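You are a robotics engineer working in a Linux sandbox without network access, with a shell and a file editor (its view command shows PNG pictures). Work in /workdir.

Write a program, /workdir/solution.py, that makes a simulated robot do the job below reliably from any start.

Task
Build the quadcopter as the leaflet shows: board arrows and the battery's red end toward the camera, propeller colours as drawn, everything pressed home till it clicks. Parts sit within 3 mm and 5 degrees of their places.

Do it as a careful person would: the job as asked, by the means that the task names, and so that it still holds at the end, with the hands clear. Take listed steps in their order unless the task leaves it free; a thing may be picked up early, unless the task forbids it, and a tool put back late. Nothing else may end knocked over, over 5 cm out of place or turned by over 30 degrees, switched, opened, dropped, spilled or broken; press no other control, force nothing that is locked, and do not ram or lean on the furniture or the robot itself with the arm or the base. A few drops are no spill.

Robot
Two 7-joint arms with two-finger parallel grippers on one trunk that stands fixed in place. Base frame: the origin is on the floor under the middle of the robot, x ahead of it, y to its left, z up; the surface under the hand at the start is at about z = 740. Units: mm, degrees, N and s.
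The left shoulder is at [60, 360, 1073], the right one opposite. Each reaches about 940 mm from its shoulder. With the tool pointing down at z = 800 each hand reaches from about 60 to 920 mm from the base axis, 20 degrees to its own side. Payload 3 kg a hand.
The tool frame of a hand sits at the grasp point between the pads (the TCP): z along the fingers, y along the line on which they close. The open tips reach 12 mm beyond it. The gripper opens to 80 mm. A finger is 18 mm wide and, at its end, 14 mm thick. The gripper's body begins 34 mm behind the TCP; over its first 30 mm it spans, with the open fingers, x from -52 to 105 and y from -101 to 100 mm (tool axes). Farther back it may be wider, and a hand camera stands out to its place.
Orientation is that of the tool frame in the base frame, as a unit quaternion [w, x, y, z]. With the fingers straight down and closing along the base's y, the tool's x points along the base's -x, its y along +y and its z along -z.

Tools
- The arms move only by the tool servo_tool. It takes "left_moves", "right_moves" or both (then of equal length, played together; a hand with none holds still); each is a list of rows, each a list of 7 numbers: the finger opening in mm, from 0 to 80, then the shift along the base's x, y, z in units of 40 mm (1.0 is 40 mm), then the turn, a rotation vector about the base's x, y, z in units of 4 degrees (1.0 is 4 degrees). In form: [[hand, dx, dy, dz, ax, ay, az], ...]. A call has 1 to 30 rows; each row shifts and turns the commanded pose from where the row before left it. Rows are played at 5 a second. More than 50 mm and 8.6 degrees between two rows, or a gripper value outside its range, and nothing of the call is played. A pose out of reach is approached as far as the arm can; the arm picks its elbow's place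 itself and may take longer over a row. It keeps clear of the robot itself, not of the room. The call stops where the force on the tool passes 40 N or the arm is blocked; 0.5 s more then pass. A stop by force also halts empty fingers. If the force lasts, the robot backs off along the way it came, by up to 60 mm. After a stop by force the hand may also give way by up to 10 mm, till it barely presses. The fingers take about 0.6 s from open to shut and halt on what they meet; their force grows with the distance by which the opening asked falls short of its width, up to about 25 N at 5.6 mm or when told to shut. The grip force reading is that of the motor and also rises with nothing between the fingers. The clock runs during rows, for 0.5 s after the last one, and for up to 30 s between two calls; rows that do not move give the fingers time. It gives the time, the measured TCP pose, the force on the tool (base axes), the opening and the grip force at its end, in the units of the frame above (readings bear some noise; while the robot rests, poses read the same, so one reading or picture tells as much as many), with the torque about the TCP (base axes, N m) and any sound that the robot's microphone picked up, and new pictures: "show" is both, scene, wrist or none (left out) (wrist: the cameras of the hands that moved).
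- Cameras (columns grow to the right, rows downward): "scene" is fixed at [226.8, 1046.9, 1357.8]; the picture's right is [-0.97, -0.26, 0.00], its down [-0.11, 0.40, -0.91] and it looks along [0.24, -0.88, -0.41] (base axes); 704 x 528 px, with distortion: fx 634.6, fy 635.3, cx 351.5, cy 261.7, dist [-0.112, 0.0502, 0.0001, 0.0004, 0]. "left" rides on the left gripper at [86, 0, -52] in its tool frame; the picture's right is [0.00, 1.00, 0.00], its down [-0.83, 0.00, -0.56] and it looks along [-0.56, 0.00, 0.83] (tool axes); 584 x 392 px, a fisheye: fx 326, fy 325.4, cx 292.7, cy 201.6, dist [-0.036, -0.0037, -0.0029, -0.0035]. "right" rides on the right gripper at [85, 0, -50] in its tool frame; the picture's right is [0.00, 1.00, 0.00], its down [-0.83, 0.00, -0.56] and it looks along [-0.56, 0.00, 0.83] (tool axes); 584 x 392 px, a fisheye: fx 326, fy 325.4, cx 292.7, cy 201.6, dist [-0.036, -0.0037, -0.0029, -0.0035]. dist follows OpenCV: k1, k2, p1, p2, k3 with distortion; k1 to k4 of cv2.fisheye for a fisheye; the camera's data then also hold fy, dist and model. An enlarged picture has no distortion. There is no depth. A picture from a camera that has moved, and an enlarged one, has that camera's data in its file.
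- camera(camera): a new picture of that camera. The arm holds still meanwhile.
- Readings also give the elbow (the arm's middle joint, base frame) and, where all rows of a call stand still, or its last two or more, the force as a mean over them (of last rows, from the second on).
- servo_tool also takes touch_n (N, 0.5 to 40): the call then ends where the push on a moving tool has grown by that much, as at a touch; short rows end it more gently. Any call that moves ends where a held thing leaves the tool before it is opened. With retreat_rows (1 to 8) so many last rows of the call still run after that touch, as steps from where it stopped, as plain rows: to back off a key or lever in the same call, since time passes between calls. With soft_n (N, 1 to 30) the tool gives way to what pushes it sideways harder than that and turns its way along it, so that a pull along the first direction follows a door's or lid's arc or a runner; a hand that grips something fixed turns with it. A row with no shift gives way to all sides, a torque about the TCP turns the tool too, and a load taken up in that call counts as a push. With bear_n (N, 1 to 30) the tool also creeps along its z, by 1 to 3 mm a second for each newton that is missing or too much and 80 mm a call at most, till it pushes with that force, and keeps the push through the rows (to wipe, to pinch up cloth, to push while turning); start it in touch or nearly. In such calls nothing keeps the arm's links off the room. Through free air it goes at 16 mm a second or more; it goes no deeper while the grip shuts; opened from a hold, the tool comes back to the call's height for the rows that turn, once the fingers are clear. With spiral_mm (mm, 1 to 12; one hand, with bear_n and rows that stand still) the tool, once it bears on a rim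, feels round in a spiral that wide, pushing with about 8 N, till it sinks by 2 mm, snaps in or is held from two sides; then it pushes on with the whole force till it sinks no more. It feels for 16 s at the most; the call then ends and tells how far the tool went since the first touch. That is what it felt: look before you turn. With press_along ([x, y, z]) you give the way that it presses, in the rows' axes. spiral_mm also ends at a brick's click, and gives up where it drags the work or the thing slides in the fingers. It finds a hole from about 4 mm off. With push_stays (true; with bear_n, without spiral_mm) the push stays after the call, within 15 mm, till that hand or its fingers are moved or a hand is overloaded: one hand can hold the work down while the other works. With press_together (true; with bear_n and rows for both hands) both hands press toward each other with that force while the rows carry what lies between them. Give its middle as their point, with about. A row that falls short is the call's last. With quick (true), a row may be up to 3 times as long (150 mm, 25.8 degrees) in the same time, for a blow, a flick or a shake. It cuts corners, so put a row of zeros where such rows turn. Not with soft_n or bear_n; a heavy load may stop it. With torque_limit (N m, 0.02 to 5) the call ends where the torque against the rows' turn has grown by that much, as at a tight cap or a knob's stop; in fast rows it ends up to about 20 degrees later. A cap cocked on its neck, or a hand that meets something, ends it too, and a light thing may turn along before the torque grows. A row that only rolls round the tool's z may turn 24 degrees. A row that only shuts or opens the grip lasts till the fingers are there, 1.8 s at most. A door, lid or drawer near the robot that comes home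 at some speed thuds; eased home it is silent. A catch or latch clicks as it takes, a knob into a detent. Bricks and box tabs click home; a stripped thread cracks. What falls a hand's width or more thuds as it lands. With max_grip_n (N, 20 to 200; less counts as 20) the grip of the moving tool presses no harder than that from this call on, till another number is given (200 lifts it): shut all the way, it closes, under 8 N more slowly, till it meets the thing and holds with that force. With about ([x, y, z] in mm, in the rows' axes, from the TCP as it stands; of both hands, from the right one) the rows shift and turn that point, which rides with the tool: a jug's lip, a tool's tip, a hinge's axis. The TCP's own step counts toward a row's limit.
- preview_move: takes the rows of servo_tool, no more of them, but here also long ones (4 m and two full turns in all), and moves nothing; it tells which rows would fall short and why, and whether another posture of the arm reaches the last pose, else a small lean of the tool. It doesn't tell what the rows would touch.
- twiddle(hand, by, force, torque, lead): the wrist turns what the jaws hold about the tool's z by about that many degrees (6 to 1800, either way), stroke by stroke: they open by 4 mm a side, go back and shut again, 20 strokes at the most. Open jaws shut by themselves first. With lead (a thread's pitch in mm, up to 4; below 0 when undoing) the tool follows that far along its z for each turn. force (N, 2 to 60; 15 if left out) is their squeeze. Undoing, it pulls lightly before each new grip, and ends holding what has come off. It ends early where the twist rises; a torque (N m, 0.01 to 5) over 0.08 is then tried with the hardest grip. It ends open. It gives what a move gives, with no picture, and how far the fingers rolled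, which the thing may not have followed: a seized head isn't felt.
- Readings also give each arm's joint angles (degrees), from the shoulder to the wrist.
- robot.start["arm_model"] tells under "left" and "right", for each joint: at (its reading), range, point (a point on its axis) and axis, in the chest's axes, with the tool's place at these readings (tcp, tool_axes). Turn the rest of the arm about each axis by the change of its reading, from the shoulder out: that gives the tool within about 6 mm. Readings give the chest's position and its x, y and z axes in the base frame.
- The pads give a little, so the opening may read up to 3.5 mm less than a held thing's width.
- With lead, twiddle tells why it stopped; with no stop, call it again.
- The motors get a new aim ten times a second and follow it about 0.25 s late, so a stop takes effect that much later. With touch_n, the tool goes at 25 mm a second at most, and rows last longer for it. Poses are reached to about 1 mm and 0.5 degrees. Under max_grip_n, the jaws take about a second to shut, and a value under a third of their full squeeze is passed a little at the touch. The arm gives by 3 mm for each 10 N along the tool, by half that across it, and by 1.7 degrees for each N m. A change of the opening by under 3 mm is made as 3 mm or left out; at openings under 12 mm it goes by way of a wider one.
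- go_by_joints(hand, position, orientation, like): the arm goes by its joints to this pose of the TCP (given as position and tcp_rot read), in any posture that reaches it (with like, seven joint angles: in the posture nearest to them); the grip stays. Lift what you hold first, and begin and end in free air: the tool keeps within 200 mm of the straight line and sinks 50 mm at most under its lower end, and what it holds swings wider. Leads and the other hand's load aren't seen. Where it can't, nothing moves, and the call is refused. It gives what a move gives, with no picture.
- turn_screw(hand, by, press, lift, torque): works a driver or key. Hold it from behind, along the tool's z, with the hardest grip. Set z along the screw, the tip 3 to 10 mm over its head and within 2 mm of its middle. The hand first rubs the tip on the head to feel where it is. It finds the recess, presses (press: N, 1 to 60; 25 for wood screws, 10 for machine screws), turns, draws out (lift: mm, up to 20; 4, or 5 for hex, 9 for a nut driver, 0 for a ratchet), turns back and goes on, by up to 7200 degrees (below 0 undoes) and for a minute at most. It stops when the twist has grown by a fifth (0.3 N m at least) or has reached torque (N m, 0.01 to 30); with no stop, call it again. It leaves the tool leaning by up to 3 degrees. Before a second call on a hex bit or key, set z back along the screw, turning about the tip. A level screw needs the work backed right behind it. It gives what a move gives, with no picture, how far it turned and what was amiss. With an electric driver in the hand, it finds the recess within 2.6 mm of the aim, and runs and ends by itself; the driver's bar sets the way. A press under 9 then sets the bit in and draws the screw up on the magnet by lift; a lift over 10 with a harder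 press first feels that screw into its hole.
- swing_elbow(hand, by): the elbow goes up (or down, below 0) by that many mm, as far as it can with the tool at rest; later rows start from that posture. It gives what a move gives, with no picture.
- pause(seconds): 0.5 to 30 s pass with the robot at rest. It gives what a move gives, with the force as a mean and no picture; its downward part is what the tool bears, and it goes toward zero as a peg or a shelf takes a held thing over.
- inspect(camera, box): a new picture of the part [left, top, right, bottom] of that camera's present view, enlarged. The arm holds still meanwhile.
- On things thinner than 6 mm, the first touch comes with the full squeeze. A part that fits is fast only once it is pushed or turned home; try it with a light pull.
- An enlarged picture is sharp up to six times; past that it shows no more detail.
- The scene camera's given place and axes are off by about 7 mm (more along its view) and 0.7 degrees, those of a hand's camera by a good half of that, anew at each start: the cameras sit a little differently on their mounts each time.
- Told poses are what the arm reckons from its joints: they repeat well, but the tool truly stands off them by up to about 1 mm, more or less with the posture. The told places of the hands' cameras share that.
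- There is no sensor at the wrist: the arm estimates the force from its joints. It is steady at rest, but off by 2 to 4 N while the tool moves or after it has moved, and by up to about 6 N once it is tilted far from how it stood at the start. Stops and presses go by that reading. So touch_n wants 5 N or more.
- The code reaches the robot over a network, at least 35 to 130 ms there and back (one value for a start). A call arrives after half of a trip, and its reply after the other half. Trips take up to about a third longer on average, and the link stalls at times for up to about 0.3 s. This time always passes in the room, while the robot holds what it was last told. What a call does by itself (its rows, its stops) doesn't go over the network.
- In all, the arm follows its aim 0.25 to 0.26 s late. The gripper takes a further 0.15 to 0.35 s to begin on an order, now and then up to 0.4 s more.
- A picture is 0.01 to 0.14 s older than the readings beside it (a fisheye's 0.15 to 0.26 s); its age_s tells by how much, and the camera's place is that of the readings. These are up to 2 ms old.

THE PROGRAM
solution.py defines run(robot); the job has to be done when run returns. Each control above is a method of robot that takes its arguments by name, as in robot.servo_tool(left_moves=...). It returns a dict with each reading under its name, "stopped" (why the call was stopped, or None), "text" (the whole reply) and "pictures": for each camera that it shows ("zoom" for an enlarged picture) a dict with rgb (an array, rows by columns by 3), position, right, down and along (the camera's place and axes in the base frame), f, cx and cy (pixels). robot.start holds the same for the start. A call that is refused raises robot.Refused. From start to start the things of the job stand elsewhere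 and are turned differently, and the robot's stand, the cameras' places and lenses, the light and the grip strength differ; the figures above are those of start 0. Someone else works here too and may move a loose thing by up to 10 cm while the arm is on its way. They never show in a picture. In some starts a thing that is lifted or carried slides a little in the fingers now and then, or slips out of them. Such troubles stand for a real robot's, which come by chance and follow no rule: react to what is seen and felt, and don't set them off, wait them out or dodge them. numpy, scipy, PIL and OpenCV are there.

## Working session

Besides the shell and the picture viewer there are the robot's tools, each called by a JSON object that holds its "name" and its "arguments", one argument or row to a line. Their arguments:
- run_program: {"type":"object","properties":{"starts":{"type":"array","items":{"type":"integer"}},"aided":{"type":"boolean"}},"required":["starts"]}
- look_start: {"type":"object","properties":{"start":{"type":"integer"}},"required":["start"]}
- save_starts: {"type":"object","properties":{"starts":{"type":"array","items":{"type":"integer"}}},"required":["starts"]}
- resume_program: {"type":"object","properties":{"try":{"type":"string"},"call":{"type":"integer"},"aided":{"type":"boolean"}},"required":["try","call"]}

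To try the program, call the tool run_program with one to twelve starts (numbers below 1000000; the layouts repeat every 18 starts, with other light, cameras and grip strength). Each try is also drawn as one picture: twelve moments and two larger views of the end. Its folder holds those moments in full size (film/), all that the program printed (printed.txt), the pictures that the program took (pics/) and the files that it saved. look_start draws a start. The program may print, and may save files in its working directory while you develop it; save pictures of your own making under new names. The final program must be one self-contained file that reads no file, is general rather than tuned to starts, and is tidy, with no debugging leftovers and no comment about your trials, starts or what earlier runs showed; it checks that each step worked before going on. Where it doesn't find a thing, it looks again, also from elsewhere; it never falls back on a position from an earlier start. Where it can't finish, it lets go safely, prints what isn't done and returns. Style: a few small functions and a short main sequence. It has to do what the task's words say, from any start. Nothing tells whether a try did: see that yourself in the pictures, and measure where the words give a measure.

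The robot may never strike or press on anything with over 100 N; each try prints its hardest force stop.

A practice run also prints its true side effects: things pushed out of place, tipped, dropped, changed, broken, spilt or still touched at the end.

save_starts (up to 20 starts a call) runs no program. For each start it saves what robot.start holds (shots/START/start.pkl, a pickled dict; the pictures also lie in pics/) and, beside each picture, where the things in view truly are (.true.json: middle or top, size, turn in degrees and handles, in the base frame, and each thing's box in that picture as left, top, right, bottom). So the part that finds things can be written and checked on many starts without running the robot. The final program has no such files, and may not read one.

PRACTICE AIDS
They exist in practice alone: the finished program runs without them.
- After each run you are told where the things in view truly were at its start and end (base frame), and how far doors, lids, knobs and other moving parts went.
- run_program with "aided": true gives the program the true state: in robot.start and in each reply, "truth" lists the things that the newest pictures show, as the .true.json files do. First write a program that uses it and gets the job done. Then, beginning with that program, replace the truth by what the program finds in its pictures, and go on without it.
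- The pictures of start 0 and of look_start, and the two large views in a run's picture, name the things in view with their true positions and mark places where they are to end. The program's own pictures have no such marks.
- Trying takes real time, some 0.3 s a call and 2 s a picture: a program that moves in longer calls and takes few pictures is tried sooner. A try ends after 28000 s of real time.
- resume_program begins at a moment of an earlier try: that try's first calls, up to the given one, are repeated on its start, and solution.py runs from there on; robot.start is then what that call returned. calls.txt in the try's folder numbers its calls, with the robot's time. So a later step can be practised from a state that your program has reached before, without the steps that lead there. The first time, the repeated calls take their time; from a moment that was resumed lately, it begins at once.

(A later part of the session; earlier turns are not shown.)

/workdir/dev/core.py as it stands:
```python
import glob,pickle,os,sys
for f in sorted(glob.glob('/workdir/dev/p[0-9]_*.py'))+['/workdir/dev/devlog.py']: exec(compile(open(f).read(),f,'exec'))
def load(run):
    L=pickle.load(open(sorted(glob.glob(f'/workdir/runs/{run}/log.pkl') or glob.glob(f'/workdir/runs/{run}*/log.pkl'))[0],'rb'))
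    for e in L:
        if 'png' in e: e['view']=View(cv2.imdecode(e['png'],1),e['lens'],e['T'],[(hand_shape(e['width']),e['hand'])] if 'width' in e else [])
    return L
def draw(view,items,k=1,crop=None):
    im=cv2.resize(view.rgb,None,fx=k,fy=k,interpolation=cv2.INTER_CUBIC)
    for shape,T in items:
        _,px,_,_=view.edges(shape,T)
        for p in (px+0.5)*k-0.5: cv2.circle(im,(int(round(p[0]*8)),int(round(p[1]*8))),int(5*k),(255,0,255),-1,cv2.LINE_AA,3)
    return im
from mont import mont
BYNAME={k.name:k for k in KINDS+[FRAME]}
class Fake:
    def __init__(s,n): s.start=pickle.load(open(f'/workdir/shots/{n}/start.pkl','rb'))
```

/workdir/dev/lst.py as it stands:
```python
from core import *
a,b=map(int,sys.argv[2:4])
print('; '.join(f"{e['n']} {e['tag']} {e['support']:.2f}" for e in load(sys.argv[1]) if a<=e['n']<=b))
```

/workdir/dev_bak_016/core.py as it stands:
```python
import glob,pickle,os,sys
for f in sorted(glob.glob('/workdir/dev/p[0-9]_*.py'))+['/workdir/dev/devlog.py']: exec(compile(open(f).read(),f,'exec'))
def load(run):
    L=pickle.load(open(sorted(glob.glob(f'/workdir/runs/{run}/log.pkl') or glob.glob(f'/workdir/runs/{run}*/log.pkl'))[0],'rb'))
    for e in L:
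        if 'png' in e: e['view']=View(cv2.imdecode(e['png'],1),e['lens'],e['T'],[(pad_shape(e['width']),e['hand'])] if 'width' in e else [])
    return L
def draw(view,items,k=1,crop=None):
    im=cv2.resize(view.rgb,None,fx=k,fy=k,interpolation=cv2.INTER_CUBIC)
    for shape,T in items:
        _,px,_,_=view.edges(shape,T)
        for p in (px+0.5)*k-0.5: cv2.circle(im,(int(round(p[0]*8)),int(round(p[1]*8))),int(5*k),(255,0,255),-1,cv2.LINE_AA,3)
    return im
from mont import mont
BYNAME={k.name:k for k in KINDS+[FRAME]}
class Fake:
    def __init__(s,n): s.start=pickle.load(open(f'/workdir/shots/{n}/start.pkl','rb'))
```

```bash
cd /workdir/dev; python3 lst.py 025_start3 519 622 | cut -c1-150; sed -n '/^\[56[0-9]/,/^\[621/p' /workdir/runs/025_start3/trace.txt | cut -c1-250
```

```text
519 frame 0.82; 520 survey 0.00; 521 spot battery 0.76; 525 odd battery 0.90; 525 odd battery 0.90; 525 odd battery 0.90; 527 piece battery 0.83; 536 
[560  1140s] swing left [ 35.88  19.56  -0.5  143.01  24.52  15.69 -88.  ] [ 33.   19.5   2.  143.3  21.4  15.2 -85.4] [-0.3 -0.1  0.1]
[561  1142s]     l {} d [-254.17  227.95    1.79] miss [-0.08  0.16  0.29] F [ 0.9 -2.  -0.3] w 69.7 []
[562  1142s]    load battery 0.96 [ 0.73  1.33  0.67  0.17 -0.21  1.37]
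[563  1144s]     l {'touch_n': 6} d [-253.37  227.95  -12.01] miss [2.32 0.27 2.59] F [ 0.1 -1.3  0.4] w 69.7 ["stopped in row 9 (left hand): the force on the tool changed by as much as was asked; the commanded pose now lies on the row's line, as far
[564  1145s]     l {} d [-253.87  228.55  -12.11] miss [-0.58 -0.5   0.17] F [-0.4 -2.3 -0.2] w 78.8 []
[565  1147s]     l {} d [-253.57  228.25   32.89] miss [-0.31 -0.2   0.04] F [ 0.7 -0.7  0.3] w 78.8 []
[566  1151s]     l {} d [-298.27  261.65  173.89] miss [0.42 0.67 0.65] F [ 0.3 -0.4 -0.2] w 78.8 []
[568  1151s]    spot battery 0.83 [ 410.74  116.98  740.03 -179.16   -0.01    0.01]
[568  1151s] == battery 6 right [ 410.75  116.98  759.82 -179.16    0.      0.01] [ 611.95 -131.41  775.98   -7.58    0.02   -0.07]
[569  1155s]     l {} d [-234.27  488.55  358.69] miss [-0.1  0.6  0.8] F [ 0.4 -0.7 -0.6] w 78.8 []
[571  1161s]    piece battery 0.72 [ 0.72 -0.13 -0.16  0.07  0.05  0.01]
[578  1171s]    took 25.5 26.0
[579  1174s]     r {} d  miss [-63.3  180.38  -2.87] F [0.7 0.5 1. ] w 0.0 ['stopped in row 10 (right hand): the held thing left the tool; the commanded pose is now the measured one']
[579  1174s] TROUBLE the hand was stopped on its way [461.1  53.8]
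[582  1179s]    piece motor 0.84 [-0.21  0.54 -0.06  9.98 -0.1   0.04]
[584  1179s]    spot battery 0.87 [449.16  66.96 740.21 -35.99  -0.    -0.02]
[584  1179s] == battery 6 right [449.16  66.97 760.   144.01   0.     0.02] [ 611.95 -131.41  775.98  172.42   -0.01    0.07]
[586  1185s]    piece battery 0.82 [-0.32 -0.01 -0.29 -0.08 -0.01  0.01]
[591  1192s]    took 25.5 26.0
[593  1196s]    load battery 0.84 [ 0.25  0.94  0.13  0.1   0.26 -0.  ]
[594  1196s]    frame 0.8 [-0.27  0.74 -0.24  0.56  0.06 -0.1 ]
[598  1200s]    load battery 0.84 [0.17 0.09 0.05 0.01 0.03 0.26]
[599  1200s]    frame 0.79 [-0.03 -0.24  0.04 -0.4  -0.02  0.01]
[603  1206s]     r {'touch_n': 6} d [0.17 0.18 0.19] miss [-0.16 -0.19  1.19] F [ 0.  -0.8  0.7] w 25.5 ["stopped in row 8 (right hand): the force on the tool changed by as much as was asked; the commanded pose now lies on the row's line, as far alon
[604  1206s]    frame 0.81 [ 0.06 -0.84  0.07 -0.03 -0.07  0.02]
[605  1208s]     r {} d [0.27 0.28 0.19] miss [-0.09 -0.11  0.  ] F [ 0.2 -0.6  0.4] w 34.6 []
[606  1209s]     r {} d [ 0.67  0.28 44.69] miss [-0.48 -0.17 -0.5 ] F [ 0.3 -0.7 -2.4] w 34.6 []
[607  1209s]    frame 0.78 [-0.01 -0.25 -0.12  0.02  0.02 -0.02]
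[608  1209s]    seat battery 0.82 [-0.39 -0.37 -0.45 -0.01 -0.05 -0.06]
[608  1209s] press right 7 [ 611.62 -131.99  788.93  172.57    0.      0.  ]
[610  1212s]    frame 0.76 [-0.36  0.    0.07 -0.02 -0.01 -0.  ]
[612  1216s]     r {'touch_n': 6} d [0.34 0.33 0.41] miss [-0.3  -0.37  1.41] F [ 0.4 -1.3  3.6] w 9.1 []
[613  1218s]     r {'bear_n': 15} d [0.24 0.43 0.41] miss [-0.19 -0.45  1.41] F [-0.1 -1.5 14.7] w 9.1 []
[614  1220s]     r {'bear_n': 23} d [0.24 0.33 0.41] miss [-2.3  -1.21  8.6 ] F [-1.6 -0.6 24.7] w 9.1 []
[615  1222s]     r {'bear_n': 30} d [0.34 0.33 0.31] miss [-3.64 -2.05 13.08] F [-1.3 -0.9 30.3] w 9.1 []
[616  1222s]     r {} d [0.14 0.33 0.51] miss [ 0.21  0.03 -0.8 ] F [ 0.2 -1.5  1.3] w 9.1 ['stopped in row 2 (right hand): the force on the tool passed its limit at 40 N (the readings are from after the stop); the commanded pose is now the measured 
[617  1229s]     r {'touch_n': 35} d [0.04 0.33 0.41] miss [-4.23 -2.46 16.15] F [ 2.4 -0.4 32.2] w 9.1 []
[618  1231s]     r {} d [-0.66 -1.07 43.81] miss [ 0.54  1.49 -1.58] F [-0.7  0.8 -0.6] w 9.1 []
[619  1231s]    frame 0.78 [ 0.11 -0.47 -0.19  0.03  0.02  0.04]
[620  1231s]    seat battery 0.98 [-0.41  0.08 -0.05  0.01  0.27  0.02]
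[620  1231s] result battery clicked False 0.4 0
[620  1231s] TROUBLE the battery has not clicked home [ 611.26 -131.93]
[623  1239s]    frame 0.82 [ 0.31  0.44  0.26  0.02 -0.03  0.14]
[624  1239s] press right 20 [ 611.65 -132.16  789.06   22.59    0.      0.  ]
[626  1243s]    frame 0.85 [ 0.   -0.06  0.01 -0.02 -0.04  0.  ]
[628  1246s]     r {'touch_n': 6} d [0.59 0.5  0.46] miss [0.74 0.23 1.46] F [-1.8 -0.7  3.1] w 9.9 []
[629  1248s]     r {'bear_n': 15} d [0.59 0.5  0.46] miss [0.74 0.23 1.46] F [-2.8  0.2 15.5] w 9.9 []
[630  1250s]     r {'bear_n': 23} d [0.59 0.4  0.46] miss [ 2.58 -0.11  8.61] F [-1.2  0.2 24.4] w 9.9 []
[631  1252s]     r {'bear_n': 30} d [0.59 0.4  0.46] miss [ 4.05 -0.01 13.19] F [-1.8 -0.4 32. ] w 9.9 []
[632  1254s]     r {} d [1.29 0.4  2.26] miss [ 0.65 -0.27  0.8 ] F [-0.9  0.  -0.3] w 9.9 []
[633  1260s]     r {'touch_n': 35} d [-0.01 -0.1   0.56] miss [ 3.53  0.04 14.57] F [-0.4  0.8 28.6] w 9.9 []
[634  1263s]     r {} d [-2.01 -0.9  44.26] miss [-2.17  0.03 -1.27] F [-0.7  1.5 -1.4] w 9.9 []
[635  1263s]    frame 0.84 [-0.37  0.01 -0.51  0.05  0.04  0.01]
[636  1263s]    seat battery 0.99 [-0.17 -0.13 -0.29 -0.27 -0.33 -0.12]
[636  1263s] result battery clicked False 0.4 0
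[636  1263s] TROUBLE the battery has not clicked home [ 611.61 -132.2 ]
[639  1267s]    frame 0.81 [ 0.02  0.01  0.63 -0.02 -0.01  0.02]
[640  1267s] press right 25 [ 611.28 -132.17  789.18   52.6     0.      0.  ]
[642  1271s]    frame 0.82 [-0.23 -0.36 -0.82 -0.09  0.03 -0.1 ]
[644  1275s]     r {'touch_n': 6} d [-0.15 -0.35  0.92] miss [-0.37 -0.09  1.91] F [-1.1 -1.   5.3] w 9.9 []
[645  1276s]     r {'bear_n': 15} d [-0.15 -0.25  0.92] miss [-0.29 -0.03  1.91] F [ 0.1 -1.2 14.3] w 9.9 []
[646  1278s]     r {'bear_n': 23} d [-0.15 -0.25  0.92] miss [ 2.25 -1.31  8.62] F [-1.2 -2.2 24.1] w 9.9 []
[647  1280s]     r {'bear_n': 30} d [-0.05 -0.15  0.82] miss [ 3.61 -2.04 13.1 ] F [-1.8 -2.7 31.7] w 9.9 []
[648  1281s]     r {} d [ 0.15 -0.15  1.02] miss [ 0.12 -0.16 -0.8 ] F [ 0.3 -0.8 -0.2] w 9.9 ['stopped in row 2 (right hand): the force on the tool passed its limit at 40 N (the readings are from after the stop); the commanded pose is now the measur
[649  1288s]     r {'touch_n': 35} d [ 0.05 -0.35  0.92] miss [ 4.05 -2.48 16.17] F [ 2.7  0.1 30.3] w 9.9 []
[650  1290s]     r {} d [-1.25 -1.65 44.72] miss [-1.84  0.25 -1.18] F [ 1.  -1.  -2.6] w 9.9 []
[651  1290s]    frame 0.85 [ 0.25 -0.24  0.95  0.06 -0.05  0.05]
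[652  1290s]    seat battery 0.43 [-0.62 -0.65  1.2   0.79 -0.42  0.43]
[652  1290s] result battery clicked False inf 0
[652  1290s] TROUBLE the battery has not clicked home [ 611.05 -132.35]
[655  1295s]    frame 0.82 [-0.49  0.51 -0.34  0.03  0.03  0.04]
[656  1295s] press right 28 [ 610.81 -132.19  788.97   -7.4     0.      0.  ]
[658  1299s]    frame 0.83 [ 0.02 -0.33 -0.08  0.07 -0.02  0.06]
[660  1303s]     r {'touch_n': 6} d [-0.26  0.31  0.63] miss [-0.29  0.28  1.63] F [-0.7 -0.4  0.7] w 9.6 ["stopped in row 7 (right hand): the force on the tool changed by as much as was asked; the commanded pose now lies on the row's line, as far al
[661  1305s]     r {'bear_n': 15} d [-0.26  0.41  0.53] miss [-0.01  0.1  -0.1 ] F [-1.6 -1.4 15.6] w 9.6 []
[662  1307s]     r {'bear_n': 23} d [-0.26  0.31  0.53] miss [2.29 1.2  8.61] F [-0.8  0.3 24.4] w 9.6 []
[663  1309s]     r {'bear_n': 30} d [-0.26  0.31  0.53] miss [ 3.54  2.02 13.19] F [-1.5 -0.4 32.2] w 9.6 []
[664  1310s]     r {} d [0.14 0.11 2.43] miss [ 0.43 -0.14  0.9 ] F [ 0.5 -1.6 -1.3] w 9.6 []
[665  1317s]     r {'touch_n': 35} d [-0.96 -0.09  0.43] miss [ 3.19  2.1  14.28] F [ 1.4 -1.2 25.8] w 9.6 []
[666  1320s]     r {} d [-2.46 -1.09 44.13] miss [-1.37 -1.19 -1.28] F [ 1.3 -0.9 -1.3] w 9.6 []
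[667  1320s]    frame 0.83 [ 0.25  0.14  0.17 -0.06  0.02  0.02]
[668  1320s]    seat battery 0.99 [-0.08 -0.27 -0.16  0.01  0.01 -0.04]
[668  1320s] result battery clicked False 0.3 0
[668  1320s] TROUBLE the battery has not clicked home [ 610.76 -132.61]
[671  1324s]    frame 0.82 [-0.14 -0.2  -0.08 -0.04 -0.01 -0.07]
[672  1324s] press right 33 [ 610.88 -132.58  788.97   82.58    0.      0.  ]
[674  1329s]    frame 0.84 [-0.23  0.13 -0.81  0.03  0.08 -0.06]
[678  1334s]     r {'touch_n': 6} d [ 0.36 -0.2   1.28] miss [-0.16 -0.38  2.28] F [0.1 0.5 0.1] w 8.1 ["stopped in row 7 (right hand): the force on the tool changed by as much as was asked; the commanded pose now lies on the row's line, as far along
[679  1336s]     r {'bear_n': 15} d [ 0.46 -0.2   1.18] miss [ 0.01 -0.1  -0.1 ] F [ 0.6 -0.2 17.1] w 7.8 []
[680  1338s]     r {'bear_n': 23} d [ 0.46 -0.2   1.18] miss [ 1.29 -2.26  8.61] F [ 0.5  1.4 22.5] w 7.8 []
[681  1340s]     r {'bear_n': 30} d [ 0.46 -0.2   1.08] miss [ 2.   -3.49 13.1 ] F [-0.9  0.3 32.3] w 7.8 []
[682  1342s]     r {} d [ 0.66 -0.5   2.08] miss [-0.27 -0.24 -0.  ] F [-1.5 -0.9  0.2] w 8.1 []
[683  1348s]     r {'touch_n': 35} d [-0.14 -0.4   1.08] miss [ 2.43 -3.38 15.29] F [ 2.5  1.9 29.1] w 8.1 []
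[684  1351s]     r {} d [-1.64 -0.7  45.18] miss [-0.5   1.45 -0.89] F [ 0.9  0.7 -0.2] w 8.1 []
[685  1351s]    frame 0.83 [-0.44 -0.19  0.52  0.02 -0.06 -0.02]
[686  1351s]    seat battery 0.99 [-0.39 -0.13  0.12  0.59  0.6   0.46]
[686  1351s] result battery clicked False 0.4 0
[686  1351s] TROUBLE the battery has not clicked home [ 610.74 -132.4 ]
[689  1356s]    frame 0.82 [-0.16 -0.18  0.1   0.04  0.    0.08]
[690  1356s] press right 36 [ 610.03 -132.77  788.8   -37.34    0.      0.  ]
[692  1361s]    frame 0.83 [ 0.28  0.23  0.73 -0.04 -0.1  -0.04]
[696  1366s]     r {'touch_n': 6} d [ 0.04 -0.08 -0.17] miss [ 0.09 -0.04  0.83] F [-3.1 -1.2  1.1] w 9.9 []
[697  1368s]     r {'bear_n': 15} d [ 0.04 -0.08 -0.17] miss [ 0.09 -0.04  0.83] F [-1.3 -1.3 15.5] w 9.9 []
[698  1370s]     r {'bear_n': 23} d [ 0.04  0.02 -0.17] miss [1.27 2.33 8.61] F [-2.9 -2.3 25.4] w 9.9 []
[699  1372s]     r {'bear_n': 30} d [ 0.04  0.02 -0.27] miss [ 2.04  3.47 13.1 ] F [-3.9 -1.1 32.9] w 9.9 []
[700  1373s]     r {} d [0.84 0.02 0.03] miss [ 0.63  0.48 -0.71] F [-1.4 -1.6  3.4] w 10.1 ['stopped in row 2 (right hand): the force on the tool passed its limit at 40 N (the readings are from after the stop); the commanded pose is now the measured
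[701  1379s]     r {'touch_n': 35} d [-0.06 -0.58 -0.07] miss [ 2.14  3.21 16.18] F [ 0.7 -0.2 34.2] w 9.6 []
[702  1382s]     r {} d [-1.46 -2.08 43.43] miss [-0.22 -2.06 -1.47] F [-0.3  0.   0.2] w 9.9 []
[703  1382s]    frame 0.82 [-0.01 -0.19 -0.39 -0.06  0.04 -0.  ]
[704  1382s]    seat battery 0.96 [-0.09 -0.15  0.12  0.35 -0.06  0.15]
[704  1382s] result battery clicked False 0.2 0
[704  1382s] TROUBLE the battery has not clicked home [ 610.26 -132.52]
[705  1384s]     r {} d  miss [-0.32 -1.61 -1.25] F [-2.4 -1.2 -1.9] w 9.9 []
[707  1387s]    frame 0.82 [-0.02 -0.1  -0.07 -0.02  0.04  0.05]
[708  1387s] press right 42 [ 610.26 -132.79  789.06  112.55    0.      0.  ]
[710  1393s]    frame 0.83 [-0.32  0.18 -0.04  0.07  0.12 -0.05]
[712  1396s]     r {'touch_n': 6} d [-0.07 -0.12  0.4 ] miss [-0.09  0.12  1.4 ] F [-2.2 -0.3  0.9] w 9.1 ["stopped in row 7 (right hand): the force on the tool changed by as much as was asked; the commanded pose now lies on the row's line, as far al
[713  1398s]     r {'bear_n': 15} d [0.23 0.08 0.3 ] miss [ 0.07 -0.35 -0.1 ] F [-0.5  0.  15.2] w 8.8 []
[714  1400s]     r {'bear_n': 23} d [0.23 0.08 0.2 ] miss [-0.02 -2.6   8.52] F [-2.1  0.8 24.9] w 8.8 []
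[715  1402s]     r {'bear_n': 30} d [0.23 0.08 0.2 ] miss [-0.04 -4.02 13.2 ] F [-2.5  0.3 32.6] w 8.8 []
[716  1403s]     r {} d [ 0.13 -0.02  0.3 ] miss [-0.05  0.13 -0.9 ] F [-1.5  1.1  0.6] w 9.1 ['stopped in row 2 (right hand): the force on the tool passed its limit at 40 N (the readings are from after the stop); the commanded pose is now the measur
[717  1410s]     r {'touch_n': 35} d [-0.07 -0.12  0.2 ] miss [-0.03 -4.66 16.18] F [ 2.8  1.5 31.7] w 8.6 []
[718  1412s]     r {} d [-1.27 -0.42 44.  ] miss [ 0.18  1.23 -1.19] F [0.  1.4 0. ] w 9.1 []
[719  1412s]    frame 0.84 [-0.67  0.19  0.28  0.04 -0.1  -0.01]
[720  1412s]    seat battery 0.57 [-0.18 -0.7  -0.08  0.56 -0.3  -0.27]
[720  1412s] result battery clicked False inf 0
[720  1412s] TROUBLE the battery has not clicked home [ 610.07 -132.58]
[723  1419s]    frame 0.81 [ 0.3  -0.44 -0.35 -0.07 -0.01  0.06]
[724  1419s] press right 45 [ 609.57 -132.79  788.95  -67.41    0.      0.  ]
[726  1425s]    frame 0.83 [-0.4  -0.24  0.07  0.04 -0.04 -0.02]
[728  1428s]     r {'touch_n': 6} d [-0.    0.38  0.42] miss [-0.35  0.15  1.42] F [1.8 0.1 1.2] w 9.6 ["stopped in row 7 (right hand): the force on the tool changed by as much as was asked; the commanded pose now lies on the row's line, as far along
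[729  1430s]     r {'bear_n': 15} d [-0.    0.48  0.32] miss [-0.09  0.04 -0.1 ] F [ 0.6 -0.5 16.4] w 9.9 []
[730  1432s]     r {'bear_n': 23} d [-0.1   0.48  0.32] miss [-0.05  2.52  8.61] F [ 2.4 -0.4 23.1] w 9.6 []
[731  1434s]     r {'bear_n': 30} d [-0.1   0.48  0.32] miss [-0.02  4.05 13.19] F [ 1.7  1.  30.5] w 9.6 []
[732  1435s]     r {} d [0.3  0.28 0.42] miss [ 0.34  0.29 -0.9 ] F [ 0.  -0.8  0.8] w 9.6 ['stopped in row 2 (right hand): the force on the tool passed its limit at 40 N (the readings are from after the stop); the commanded pose is now the measured 
[733  1441s]     r {'touch_n': 35} d [-0.    0.18  0.32] miss [-0.05  4.6  16.18] F [ 2.2  0.  29.8] w 9.4 []
[734  1444s]     r {} d [-0.9  -1.32 44.32] miss [ 1.05 -1.41 -0.98] F [ 1.  -0.3 -0.7] w 9.6 []
[735  1444s]    frame 0.85 [ 0.58 -0.3   1.04 -0.11 -0.04  0.03]
[736  1444s]    seat battery 0.56 [-0.82  0.81  0.25  0.35 -0.97 -0.95]
[736  1444s] result battery clicked False inf 0
[736  1444s] TROUBLE the battery has not clicked home [ 609.1  -132.98]
[739  1450s]    frame 0.82 [-0.43  0.42 -0.99  0.01  0.09  0.  ]
[740  1450s] press right 51 [ 609.31 -132.85  789.06  142.54    0.      0.  ]
[742  1456s]    frame 0.81 [-0.21  0.29 -0.42 -0.01  0.01 -0.17]
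[744  1460s]     r {'touch_n': 6} d [ 0.84 -0.32  0.76] miss [-0.86 -0.25  1.76] F [-1.1 -0.2  4.3] w 9.9 []
[745  1462s]     r {'bear_n': 15} d [ 0.74 -0.42  0.76] miss [-0.84 -0.11  1.75] F [-1.4 -0.5 15.6] w 9.9 []
[746  1464s]     r {'bear_n': 23} d [ 0.74 -0.32  0.66] miss [-1.25 -2.32  8.52] F [ 0.  -0.6 25.1] w 9.9 []
[747  1466s]     r {'bear_n': 30} d [ 0.74 -0.32  0.66] miss [-2.04 -3.45 13.21] F [ 0.4 -0.8 30.8] w 9.9 []
[748  1466s]     r {} d [-0.26 -0.62  0.66] miss [ 0.62  0.85 -0.99] F [ 0.4 -0.9  2.9] w 9.9 ['stopped in row 1 (right hand): the force on the tool passed its limit at 40 N (the readings are from after the stop); the commanded pose is now the measur
[749  1473s]     r {'touch_n': 35} d [-0.16 -0.72  0.76] miss [-2.65 -4.23 16.37] F [-1.2  0.7  2.6] w 9.9 ["stopped in row 30 (right hand): the force on the tool changed by as much as was asked; the commanded pose now lies on the row's line, as far 
< truncated lines 152-646 >
...': 23} d [ 1.07 -0.54  0.43] miss [-2.59 -0.44  8.61] F [ 3.1 -2.3 22.7] w 8.6 []
[1349  2617s]     l {'bear_n': 30} d [ 0.87 -0.44  0.43] miss [-3.76 -0.58 13.2 ] F [ 4.8 -3.  28.9] w 8.6 []
[1350  2619s]     l {} d [ 0.57 -0.44  1.23] miss [ 0.19  0.24 -0.2 ] F [ 1.5 -2.4 -0.3] w 8.6 []
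[1351  2625s]     l {'touch_n': 35} d [ 1.17 -0.24  0.33] miss [-5.06 -1.42 15.37] F [ 1.3 -0.7 26.7] w 8.6 []
[1352  2628s]     l {} d [ 2.47 -0.94 44.73] miss [-1.34 -0.6  -0.61] F [ 1.1 -2.5 -0.8] w 8.6 []
[1353  2628s]    frame 0.75 [-0.71 -0.12 -0.55 -0.08  0.05  0.05]
[1354  2628s]    seat battery 0.79 [ 0.28 -0.21  0.55 -0.51 -0.61  0.53]
[1354  2628s] result battery clicked False 0.7 0
[1354  2628s] TROUBLE the battery has not clicked home [ 600.63 -134.36]
[1357  2636s]    frame 0.8 [ 0.22 -0.38  0.79 -0.07 -0.03 -0.02]
[1358  2636s] press left 181 [ 600.05 -135.07  790.01   82.34   21.      0.  ]
[1360  2643s]    frame 0.82 [ 0.07  0.36 -0.2   0.08 -0.06  0.01]
[1362  2647s]     l {'touch_n': 6} d [ 1.29 -0.32  1.83] miss [-1.15 -1.32  2.59] F [ 1.5 -1.6  0.7] w 8.6 ["stopped in row 7 (left hand): the force on the tool changed by as much as was asked; the commanded pose now lies on the row's line, as far al
[1363  2648s]     l {'bear_n': 15} d [ 1.29 -0.32  1.73] miss [ 0.04 -0.   -0.09] F [-0.1 -2.6 15.2] w 8.6 []
[1364  2650s]     l {'bear_n': 23} d [ 1.19 -0.12  1.73] miss [-4.33 -2.04  7.56] F [ 1.8 -5.2 22.3] w 8.3 []
[1365  2652s]     l {'bear_n': 30} d [ 1.09 -0.02  1.73] miss [-6.84 -3.25 11.49] F [ 2.  -5.5 30.4] w 8.3 []
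[1366  2654s]     l {} d [ 1.49 -0.12  1.83] miss [ 0.29 -0.4  -0.86] F [ 0.3 -0.7  2. ] w 8.6 []
[1367  2661s]     l {'touch_n': 35} d [0.99 0.38 1.93] miss [-8.12 -3.5  14.41] F [-2.5 -1.  31. ] w 8.6 []
[1368  2663s]     l {} d [ 0.79 -0.02 45.23] miss [ 0.23  0.16 -1.74] F [ 0.6 -2.1 -1. ] w 8.6 []
[1369  2663s]    frame 0.83 [ 0.03 -0.19  0.17 -0.    0.03 -0.07]
[1370  2663s]    seat battery 0.89 [-0.04  0.1  -0.27  0.02  0.54 -0.71]
[1370  2663s] result battery clicked False 0.4 0
[1370  2663s] TROUBLE the battery has not clicked home [ 600.11 -134.78]
[1373  2670s]    frame 0.79 [ 0.03 -0.04  0.2  -0.02 -0.    0.07]
[1374  2670s] press left 221 [ 600.23 -134.64  789.16  -37.61    0.      0.  ]
[1376  2674s]    frame 0.81 [ 0.44  0.18  0.04 -0.02 -0.09 -0.  ]
[1378  2678s]     l {'touch_n': 6} d [ 0.48 -0.51  0.16] miss [ 0.69 -0.11  1.16] F [-0.2 -1.6  1.6] w 9.6 []
[1379  2680s]     l {'bear_n': 15} d [ 0.28 -0.41  0.06] miss [ 0.47 -0.15  1.06] F [ 2.2 -3.3 15.1] w 9.4 []
[1380  2682s]     l {'bear_n': 23} d [ 0.28 -0.41  0.06] miss [ 2.68 -0.2   8.59] F [ 0.4 -2.5 23.3] w 9.4 []
[1381  2684s]     l {'bear_n': 30} d [ 0.18 -0.31  0.06] miss [ 3.98 -0.32 13.17] F [ 0.6 -1.9 31.2] w 9.4 []
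[1382  2685s]     l {} d [0.08 0.09 0.26] miss [-0.33  0.26 -0.8 ] F [-0.6 -0.8  2.6] w 9.6 []
[1383  2692s]     l {'touch_n': 35} d [ 0.18 -0.01  0.26] miss [ 5.08 -0.45 16.26] F [-3.   2.3 30. ] w 9.6 []
[1384  2694s]     l {} d [ 0.78 -0.31 42.36] miss [ 0.63  0.14 -2.91] F [-0.3 -2.  -0.7] w 9.6 []
[1385  2694s]    frame 0.8 [-0.07 -0.27 -0.4  -0.01  0.08  0.03]
[1386  2694s]    seat battery 0.96 [ 0.2  -0.01 -0.07  0.28  0.15 -0.31]
[1386  2694s] result battery clicked False 0.2 0
[1386  2694s] TROUBLE the battery has not clicked home [ 600.62 -134.49]
[1389  2699s]    frame 0.79 [-0.2  -0.09  0.19  0.03  0.   -0.03]
[1390  2699s] press left 224 [ 600.38 -134.83  788.99  -67.61    0.      0.  ]
[1392  2703s]    frame 0.76 [ 0.05  0.52 -1.4   0.07 -0.    0.05]
[1394  2707s]     l {'touch_n': 6} d [ 1.02 -0.29  1.82] miss [0.65 0.83 2.82] F [ 1.5 -1.1 -0.8] w 8.3 ["stopped in row 7 (left hand): the force on the tool changed by as much as was asked; the commanded pose now lies on the row's line, as far along
[1395  2709s]     l {'bear_n': 15} d [ 0.92 -0.39  1.72] miss [ 0.06 -0.13 -0.1 ] F [ 1.9 -1.1 15. ] w 8.6 []
[1396  2711s]     l {'bear_n': 23} d [ 0.92 -0.29  1.62] miss [2.26 1.16 8.52] F [ 1.9 -2.9 22.8] w 8.6 []
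[1397  2713s]     l {'bear_n': 30} d [ 0.82 -0.29  1.62] miss [ 3.62  1.63 13.19] F [ 2.1 -2.3 30.6] w 8.6 []
[1398  2714s]     l {} d [ 0.82 -0.09  1.72] miss [-0.19  0.07 -0.9 ] F [ 0.7 -0.2  2.6] w 8.3 []
[1399  2721s]     l {'touch_n': 35} d [ 0.82 -0.09  1.62] miss [ 4.41  2.1  16.18] F [-0.6  0.7 31.5] w 8.3 []
[1400  2723s]     l {} d [ 1.12 -0.59 44.12] miss [ 0.55  0.09 -2.51] F [ 0.7 -1.6  0.7] w 8.3 []
[1401  2723s]    frame 0.82 [ 0.16 -0.36  1.35 -0.03 -0.08  0.01]
[1402  2723s]    seat battery 0.73 [-0.04  0.34  0.35  0.03  0.08 -0.04]
[1402  2723s] result battery clicked False 0.5 0
[1402  2723s] TROUBLE the battery has not clicked home [ 600.48 -134.41]
[1405  2728s]    frame 0.8 [-0.45 -0.16  0.01 -0.07  0.09 -0.08]
[1406  2728s] press left 229 [ 600.15 -134.77  788.95   -7.64    0.      0.  ]
[1408  2732s]    frame 0.84 [ 0.36  0.29  0.12  0.01  0.02 -0.04]
[1410  2736s]     l {'touch_n': 6} d [-0.47  0.01  0.02] miss [-0.47 -0.05  1.02] F [ 0.6 -2.   0.6] w 9.1 ["stopped in row 7 (left hand): the force on the tool changed by as much as was asked; the commanded pose now lies on the row's line, as far al
[1411  2738s]     l {'bear_n': 15} d [-0.47 -0.09  0.02] miss [ 0.01 -0.1  -0.  ] F [-0.3 -1.  14.8] w 9.1 []
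[1412  2740s]     l {'bear_n': 23} d [-0.47  0.01  0.02] miss [ 2.15 -1.39  8.61] F [ 0.7 -2.1 23.4] w 9.1 []
[1413  2742s]     l {'bear_n': 30} d [-0.57  0.01  0.02] miss [ 3.27 -2.34 13.18] F [ 1.7 -2.3 29.5] w 9.1 []
[1414  2742s]     l {} d [-0.07  0.11  0.12] miss [ 0.47  0.17 -0.9 ] F [ 0.2 -1.4  0.9] w 9.1 ['stopped in row 2 (left hand): the force on the tool passed its limit at 40 N (the readings are from after the stop); the commanded pose is now the measur
[1415  2749s]     l {'touch_n': 35} d [0.03 0.01 0.02] miss [ 4.26 -2.92 16.14] F [-1.7  1.1 27.4] w 9.1 []
[1416  2751s]     l {} d [ 0.93 -0.49 43.32] miss [ 0.93 -0.36 -1.72] F [ 0.3 -0.3 -1.2] w 9.1 []
[1417  2751s]    frame 0.8 [-0.13 -0.03 -0.32  0.01  0.07 -0.05]
[1418  2751s]    seat battery 0.96 [-0.1   0.26 -0.12  0.3   0.05  0.3 ]
[1418  2751s] result battery clicked False 0.3 0
[1418  2751s] TROUBLE the battery has not clicked home [ 600.57 -134.51]
[1421  2756s]    frame 0.79 [ 0.51 -0.07  0.06  0.01 -0.09  0.04]
[1422  2756s] press left 232 [ 600.92 -134.67  788.81  -97.62    0.      0.  ]
[1424  2761s]    frame 0.77 [-0.72 -0.04 -0.07  0.05 -0.09  0.06]
[1427  2765s]     l {'touch_n': 6} d [ 0.49 -0.1   0.82] miss [0.04 0.5  1.82] F [ 0.5 -0.9  2.2] w 9.6 []
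[1428  2767s]     l {'bear_n': 15} d [ 0.29 -0.    0.82] miss [-0.04  0.29  1.82] F [ 2.5 -0.7 14.6] w 9.4 []
[1429  2769s]     l {'bear_n': 23} d [ 0.19 -0.    0.72] miss [1.51 2.05 8.51] F [ 0.   0.5 24.6] w 9.4 []
[1430  2771s]     l {'bear_n': 30} d [ 0.19 -0.    0.72] miss [ 2.33  3.3  13.19] F [ 2.8 -2.2 29.9] w 9.4 []
[1431  2773s]     l {} d [ 0.49 -0.2   0.82] miss [ 0.15  0.32 -0.9 ] F [-1.3 -1.3  3.3] w 9.6 []
[1432  2779s]     l {'touch_n': 35} d [ 0.49 -0.2   0.72] miss [ 2.74  4.01 16.19] F [-1.6 -0.8 30.3] w 9.4 []
[1433  2782s]     l {} d [ 0.59 -1.1  43.62] miss [ 0.87  0.21 -2.1 ] F [-0.2 -1.7 -0.2] w 9.6 []
[1434  2782s]    frame 0.79 [ 0.11 -0.26  0.27 -0.02 -0.05  0.01]
[1435  2782s]    seat battery 0.7 [-0.14  0.12 -0.02 -0.12 -0.15  0.  ]
[1435  2782s] result battery clicked False 0.2 0
[1435  2782s] TROUBLE the battery has not clicked home [ 600.11 -134.7 ]
[1436  2784s]     l {} d  miss [-0.39  0.51 -2.07] F [ 0.9 -1.7 -0.7] w 9.6 []
[1438  2787s]    frame 0.79 [ 0.15  0.01  0.01 -0.01  0.11 -0.04]
[1439  2787s] press left 238 [ 600.4  -134.92  788.99   22.39    0.      0.  ]
[1441  2792s]    frame 0.82 [-0.18  0.38 -0.63  0.06  0.01  0.04]
[1443  2795s]     l {'touch_n': 6} d [-0.47 -0.31  0.92] miss [-0.55 -0.1   1.92] F [-0.2  0.4  0.4] w 9.6 ["stopped in row 7 (left hand): the force on the tool changed by as much as was asked; the commanded pose now lies on the row's line, as far al
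[1444  2797s]     l {'bear_n': 15} d [-0.37 -0.41  0.82] miss [ 0.05 -0.13 -0.1 ] F [ 0.3 -1.  15.5] w 9.4 []
[1445  2799s]     l {'bear_n': 23} d [-0.47 -0.31  0.82] miss [ 1.09 -2.22  8.61] F [ 0.1  0.2 24.8] w 9.4 []
[1446  2801s]     l {'bear_n': 30} d [-0.47 -0.31  0.82] miss [ 1.78 -3.64 13.19] F [ 1.5 -0.4 30.6] w 9.4 []
[1447  2803s]     l {} d [-0.37 -0.01  0.82] miss [ 0.2   0.24 -1.  ] F [ 0.1 -1.9  3.9] w 9.4 []
[1448  2809s]     l {'touch_n': 35} d [-0.37 -0.01  0.72] miss [ 2.15 -4.43 16.17] F [-1.8  0.7 30.8] w 9.4 []
[1449  2812s]     l {} d [-0.37 -0.41 42.82] miss [-0.17 -0.36 -2.9 ] F [ 0.6 -2.1 -0.4] w 9.6 []
[1450  2812s]    frame 0.81 [ 0.25 -0.08  0.31  0.03  0.05 -0.01]
[1451  2812s]    seat battery 0.72 [-0.4   0.1   0.34 -0.29  0.42 -0.36]
[1451  2812s] result battery clicked False 0.5 0
[1451  2812s] TROUBLE the battery has not clicked home [ 600.27 -134.59]
[1452  2814s]     l {} d  miss [ 0.71  0.19 -2.69] F [ 0.5 -1.6 -0.3] w 9.6 []
[1454  2818s]    frame 0.79 [-0.21 -0.45  0.41 -0.05 -0.02 -0.03]
[1455  2818s] press left 241 [ 600.27 -135.09  789.11 -127.57    0.      0.  ]
[1457  2824s]    frame 0.78 [-0.16  0.32 -0.   -0.05 -0.09 -0.07]
[1459  2827s]     l {'touch_n': 6} d [0.31 0.25 0.25] miss [-0.39  0.1   1.25] F [ 0.3 -1.1  0.8] w 9.9 []
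[1460  2829s]     l {'bear_n': 15} d [0.21 0.25 0.25] miss [-0.32  0.02  1.25] F [ 2.  -0.8 15.4] w 9.6 []
[1461  2831s]     l {'bear_n': 23} d [0.21 0.25 0.15] miss [0.25 2.62 8.51] F [ 0.4 -0.5 23.7] w 9.9 []
[1462  2833s]     l {'bear_n': 30} d [0.11 0.25 0.15] miss [ 0.44  3.94 13.2 ] F [ 1.6 -0.6 30.6] w 9.9 []
[1463  2834s]     l {} d [-0.19  0.55  0.35] miss [-0.06 -0.43 -0.8 ] F [ 1.2 -0.8  1.3] w 9.9 ['stopped in row 2 (left hand): the force on the tool passed its limit at 40 N (the readings are from after the stop); the commanded pose is now the measur
[1464  2840s]     l {'touch_n': 35} d [0.01 0.35 0.25] miss [ 0.49  5.13 16.19] F [-0.7  0.3 28.1] w 9.9 []
[1465  2843s]     l {} d [ 1.11 -0.55 43.65] miss [ 0.04  1.41 -1.61] F [ 0.  -1.3 -1.1] w 9.9 []
[1466  2843s]    frame 0.82 [ 0.06 -0.38 -0.08  0.04  0.02  0.02]
[1467  2843s]    seat battery 0.76 [ 0.07  0.15  0.27  0.22 -0.34  0.06]
[1467  2843s] result battery clicked False 0.3 0
[1467  2843s] TROUBLE the battery has not clicked home [ 600.09 -134.65]
[1470  2849s]    frame 0.79 [ 0.11  0.44  0.14 -0.02  0.04  0.04]
[1471  2849s] press right 241 [ 600.09 -134.98  790.15 -127.59  -21.      0.  ]
[1473  2862s] walk right 30 8 2 [ 570.02 -178.17  869.95 -168.5   -17.29    0.13] [  42.    26.1  -24.2  114.7   14.1   59.5 -182. ] [  21.92   23.94   -3.06  114.91    3.89   58.41 -175.07]
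[1474  2863s] swing right [  21.92   23.94   -3.06  114.91    3.89   58.41 -175.07] [  22.7   24.    -3.8  115.     3.8   58.2 -174.6] [0.3 0.2 0. ]
[1476  2866s]    frame 0.82 [-0.84 -0.23  0.36  0.21 -0.2  -0.01]
[1480  2871s]     r {'touch_n': 6} d [-0.13 -0.29  1.43] miss [1.15 0.08 2.16] F [1.8 0.1 1. ] w 9.9 ["stopped in row 7 (right hand): the force on the tool changed by as much as was asked; the commanded pose now lies on the row's line, as far along a
[1481  2873s]     r {'bear_n': 15} d [-0.23 -0.29  1.33] miss [ 0.02 -0.08 -0.12] F [ 0.5 -2.  15.6] w 9.9 []
[1482  2875s]     r {'bear_n': 23} d [-0.23 -0.29  1.23] miss [0.89 1.3  8.76] F [ 0.8 -1.1 25.3] w 9.9 []
[1483  2877s]     r {'bear_n': 30} d [-0.23 -0.29  1.23] miss [ 1.36  2.02 13.58] F [ 0.8 -1.8 31.5] w 9.9 []
[1484  2878s]     r {} d [ 0.07 -0.39  1.33] miss [-0.4   0.3  -0.81] F [1.  0.1 1.6] w 9.9 ['stopped in row 2 (right hand): the force on the tool passed its limit at 40 N (the readings are from after the stop); the commanded pose is now the measured
[1485  2884s]     r {'touch_n': 35} d [ 0.07 -0.29  1.13] miss [ 1.47  2.38 16.59] F [ 0.5 -1.3 35. ] w 9.9 []
[1486  2887s]     r {} d [-0.73 -0.69 44.63] miss [ 0.27 -0.4  -1.68] F [ 0.7  0.3 -1.6] w 9.9 []
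[1487  2887s]    frame 0.84 [ 0.1   0.13 -0.44 -0.03  0.07 -0.03]
[1488  2887s]    seat battery 0.8 [-0.3  -0.14  0.12  0.33 -0.23 -0.12]
[1488  2887s] result battery clicked False 0.4 0
[1488  2887s] TROUBLE the battery has not clicked home [ 599.03 -135.21]
[1490  2896s]     r {} d  miss [ 1.23 -0.82 -1.45] F [ 2.2 -0.2 -0.8] w 79.8 []
[1492  2897s]    frame 0.81 [ 0.15  0.19 -0.03  0.05  0.1   0.15]
[1493  2897s] press right 220 [ 599.69 -134.75  789.02   22.63    0.      0.  ]
[1495  2901s]    frame 0.84 [-0.11  0.31  0.    0.   -0.02 -0.02]
[1499  2906s]     r {'touch_n': 6} d [0.59 0.11 0.49] miss [ 0.59 -0.13  1.49] F [-1.  -1.4  3.1] w 10.1 []
[1500  2908s]     r {'bear_n': 15} d [0.59 0.11 0.39] miss [ 0.59 -0.13  1.39] F [-1.5 -0.3 15.5] w 10.1 []
[1501  2910s]     r {'bear_n': 23} d [0.59 0.01 0.39] miss [ 2.57 -0.08  8.61] F [-0.2 -0.3 24.9] w 10.1 []
[1502  2912s]     r {'bear_n': 30} d [0.49 0.01 0.39] miss [ 3.96  0.06 13.19] F [ 0.  -0.4 30.6] w 10.1 []
[1503  2913s]     r {} d [ 0.69 -0.49  0.29] miss [-0.02 -0.54 -1.1 ] F [ 0.7 -1.1  0.6] w 10.1 ['stopped in row 2 (right hand): the force on the tool passed its limit at 40 N (the readings are from after the stop); the commanded pose is now the meas
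[1504  2920s]     r {'touch_n': 35} d [ 0.59 -0.49  0.19] miss [ 4.9   0.08 16.15] F [ 1.3  0.  33.7] w 10.1 []
[1505  2922s]     r {} d [ 0.19 -1.29 43.59] miss [-0.71 -0.59 -1.59] F [ 2.9  0.  -0.6] w 10.1 []
[1506  2922s]    frame 0.84 [ 0.   -0.28 -0.14  0.    0.02  0.01]
[1507  2922s]    seat battery 0.9 [-0.17 -0.16 -0.27 -0.26 -0.25 -0.06]
[1507  2922s] result battery clicked False 0.4 0
[1507  2922s] TROUBLE the battery has not clicked home [ 599.61 -134.41]
[1510  2927s]    frame 0.82 [-0.   -0.14  0.14 -0.    0.01  0.02]
[1511  2927s] press right 225 [ 599.57 -134.86  789.02   52.63    0.      0.  ]
[1513  2931s]    frame 0.82 [-0.43 -0.32 -0.65 -0.1   0.   -0.11]
[1516  2936s]     r {'touch_n': 6} d [-0.32  0.26  1.13] miss [0.01 0.41 2.13] F [ 0.1 -1.   0.9] w 9.6 ["stopped in row 7 (right hand): the force on the tool changed by as much as was asked; the commanded pose now lies on the row's line, as far alon
[1517  2938s]     r {'bear_n': 15} d [-0.22  0.36  1.03] miss [ 0.14 -0.02 -0.1 ] F [-1.2 -2.3 16.3] w 9.6 []
[1518  2939s]     r {'bear_n': 23} d [-0.22  0.26  1.03] miss [ 2.18 -1.39  8.61] F [ 0.1 -0.1 23.2] w 9.6 []
[1519  2941s]     r {'bear_n': 30} d [-0.22  0.26  1.03] miss [ 3.5  -2.02 13.19] F [-0.7 -0.5 31.2] w 9.6 []
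[1520  2943s]     r {} d [0.08 0.06 2.93] miss [ 0.03 -0.36  0.9 ] F [ 1.7 -0.5 -2. ] w 9.6 []
[1521  2950s]     r {'touch_n': 35} d [-0.92 -0.04  1.03] miss [ 3.52 -1.83 14.38] F [ 4.9  1.8 26.6] w 9.6 []
[1522  2952s]     r {} d [-2.42 -0.24 45.03] miss [-1.08  1.08 -0.99] F [ 0.1 -0.9 -2.3] w 9.6 []
[1523  2952s]    frame 0.84 [ 0.04 -0.17  0.5   0.12 -0.02  0.05]
[1524  2952s]    seat battery 0.59 [-0.28 -0.22  0.04  0.11  0.16 -0.1 ]
[1524  2952s] result battery clicked False inf 0
[1524  2952s] TROUBLE the battery has not clicked home [ 599.12 -134.96]
```

```bash
cd /workdir/dev; cat multi.py | head -30; python3 multi.py 3 380 025_start3:521,568,584,586,620,636
```

```text
from core import *
ims=[];lab=[]
for spec in sys.argv[3:]:
    run,ns=spec.split(':'); ns=[int(n) for n in ns.split(',')]
    for e in load(run):
        if e.get('n') in ns and 'view' in e:
            t=e['tag'].split(' ',1); shape=BYNAME[t[1]].shape if len(t)>1 and t[1] in BYNAME else FRAME.shape
            ims.append(draw(e['view'],[(shape,e['fit'])] if e.get('fit') is not None else [])); lab.append(f"{run} {e['n']} {e['tag']} {e['support']:.2f}")
mont(ims,'/workdir/pics/v.png',int(sys.argv[1]),int(sys.argv[2]),lab)
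```

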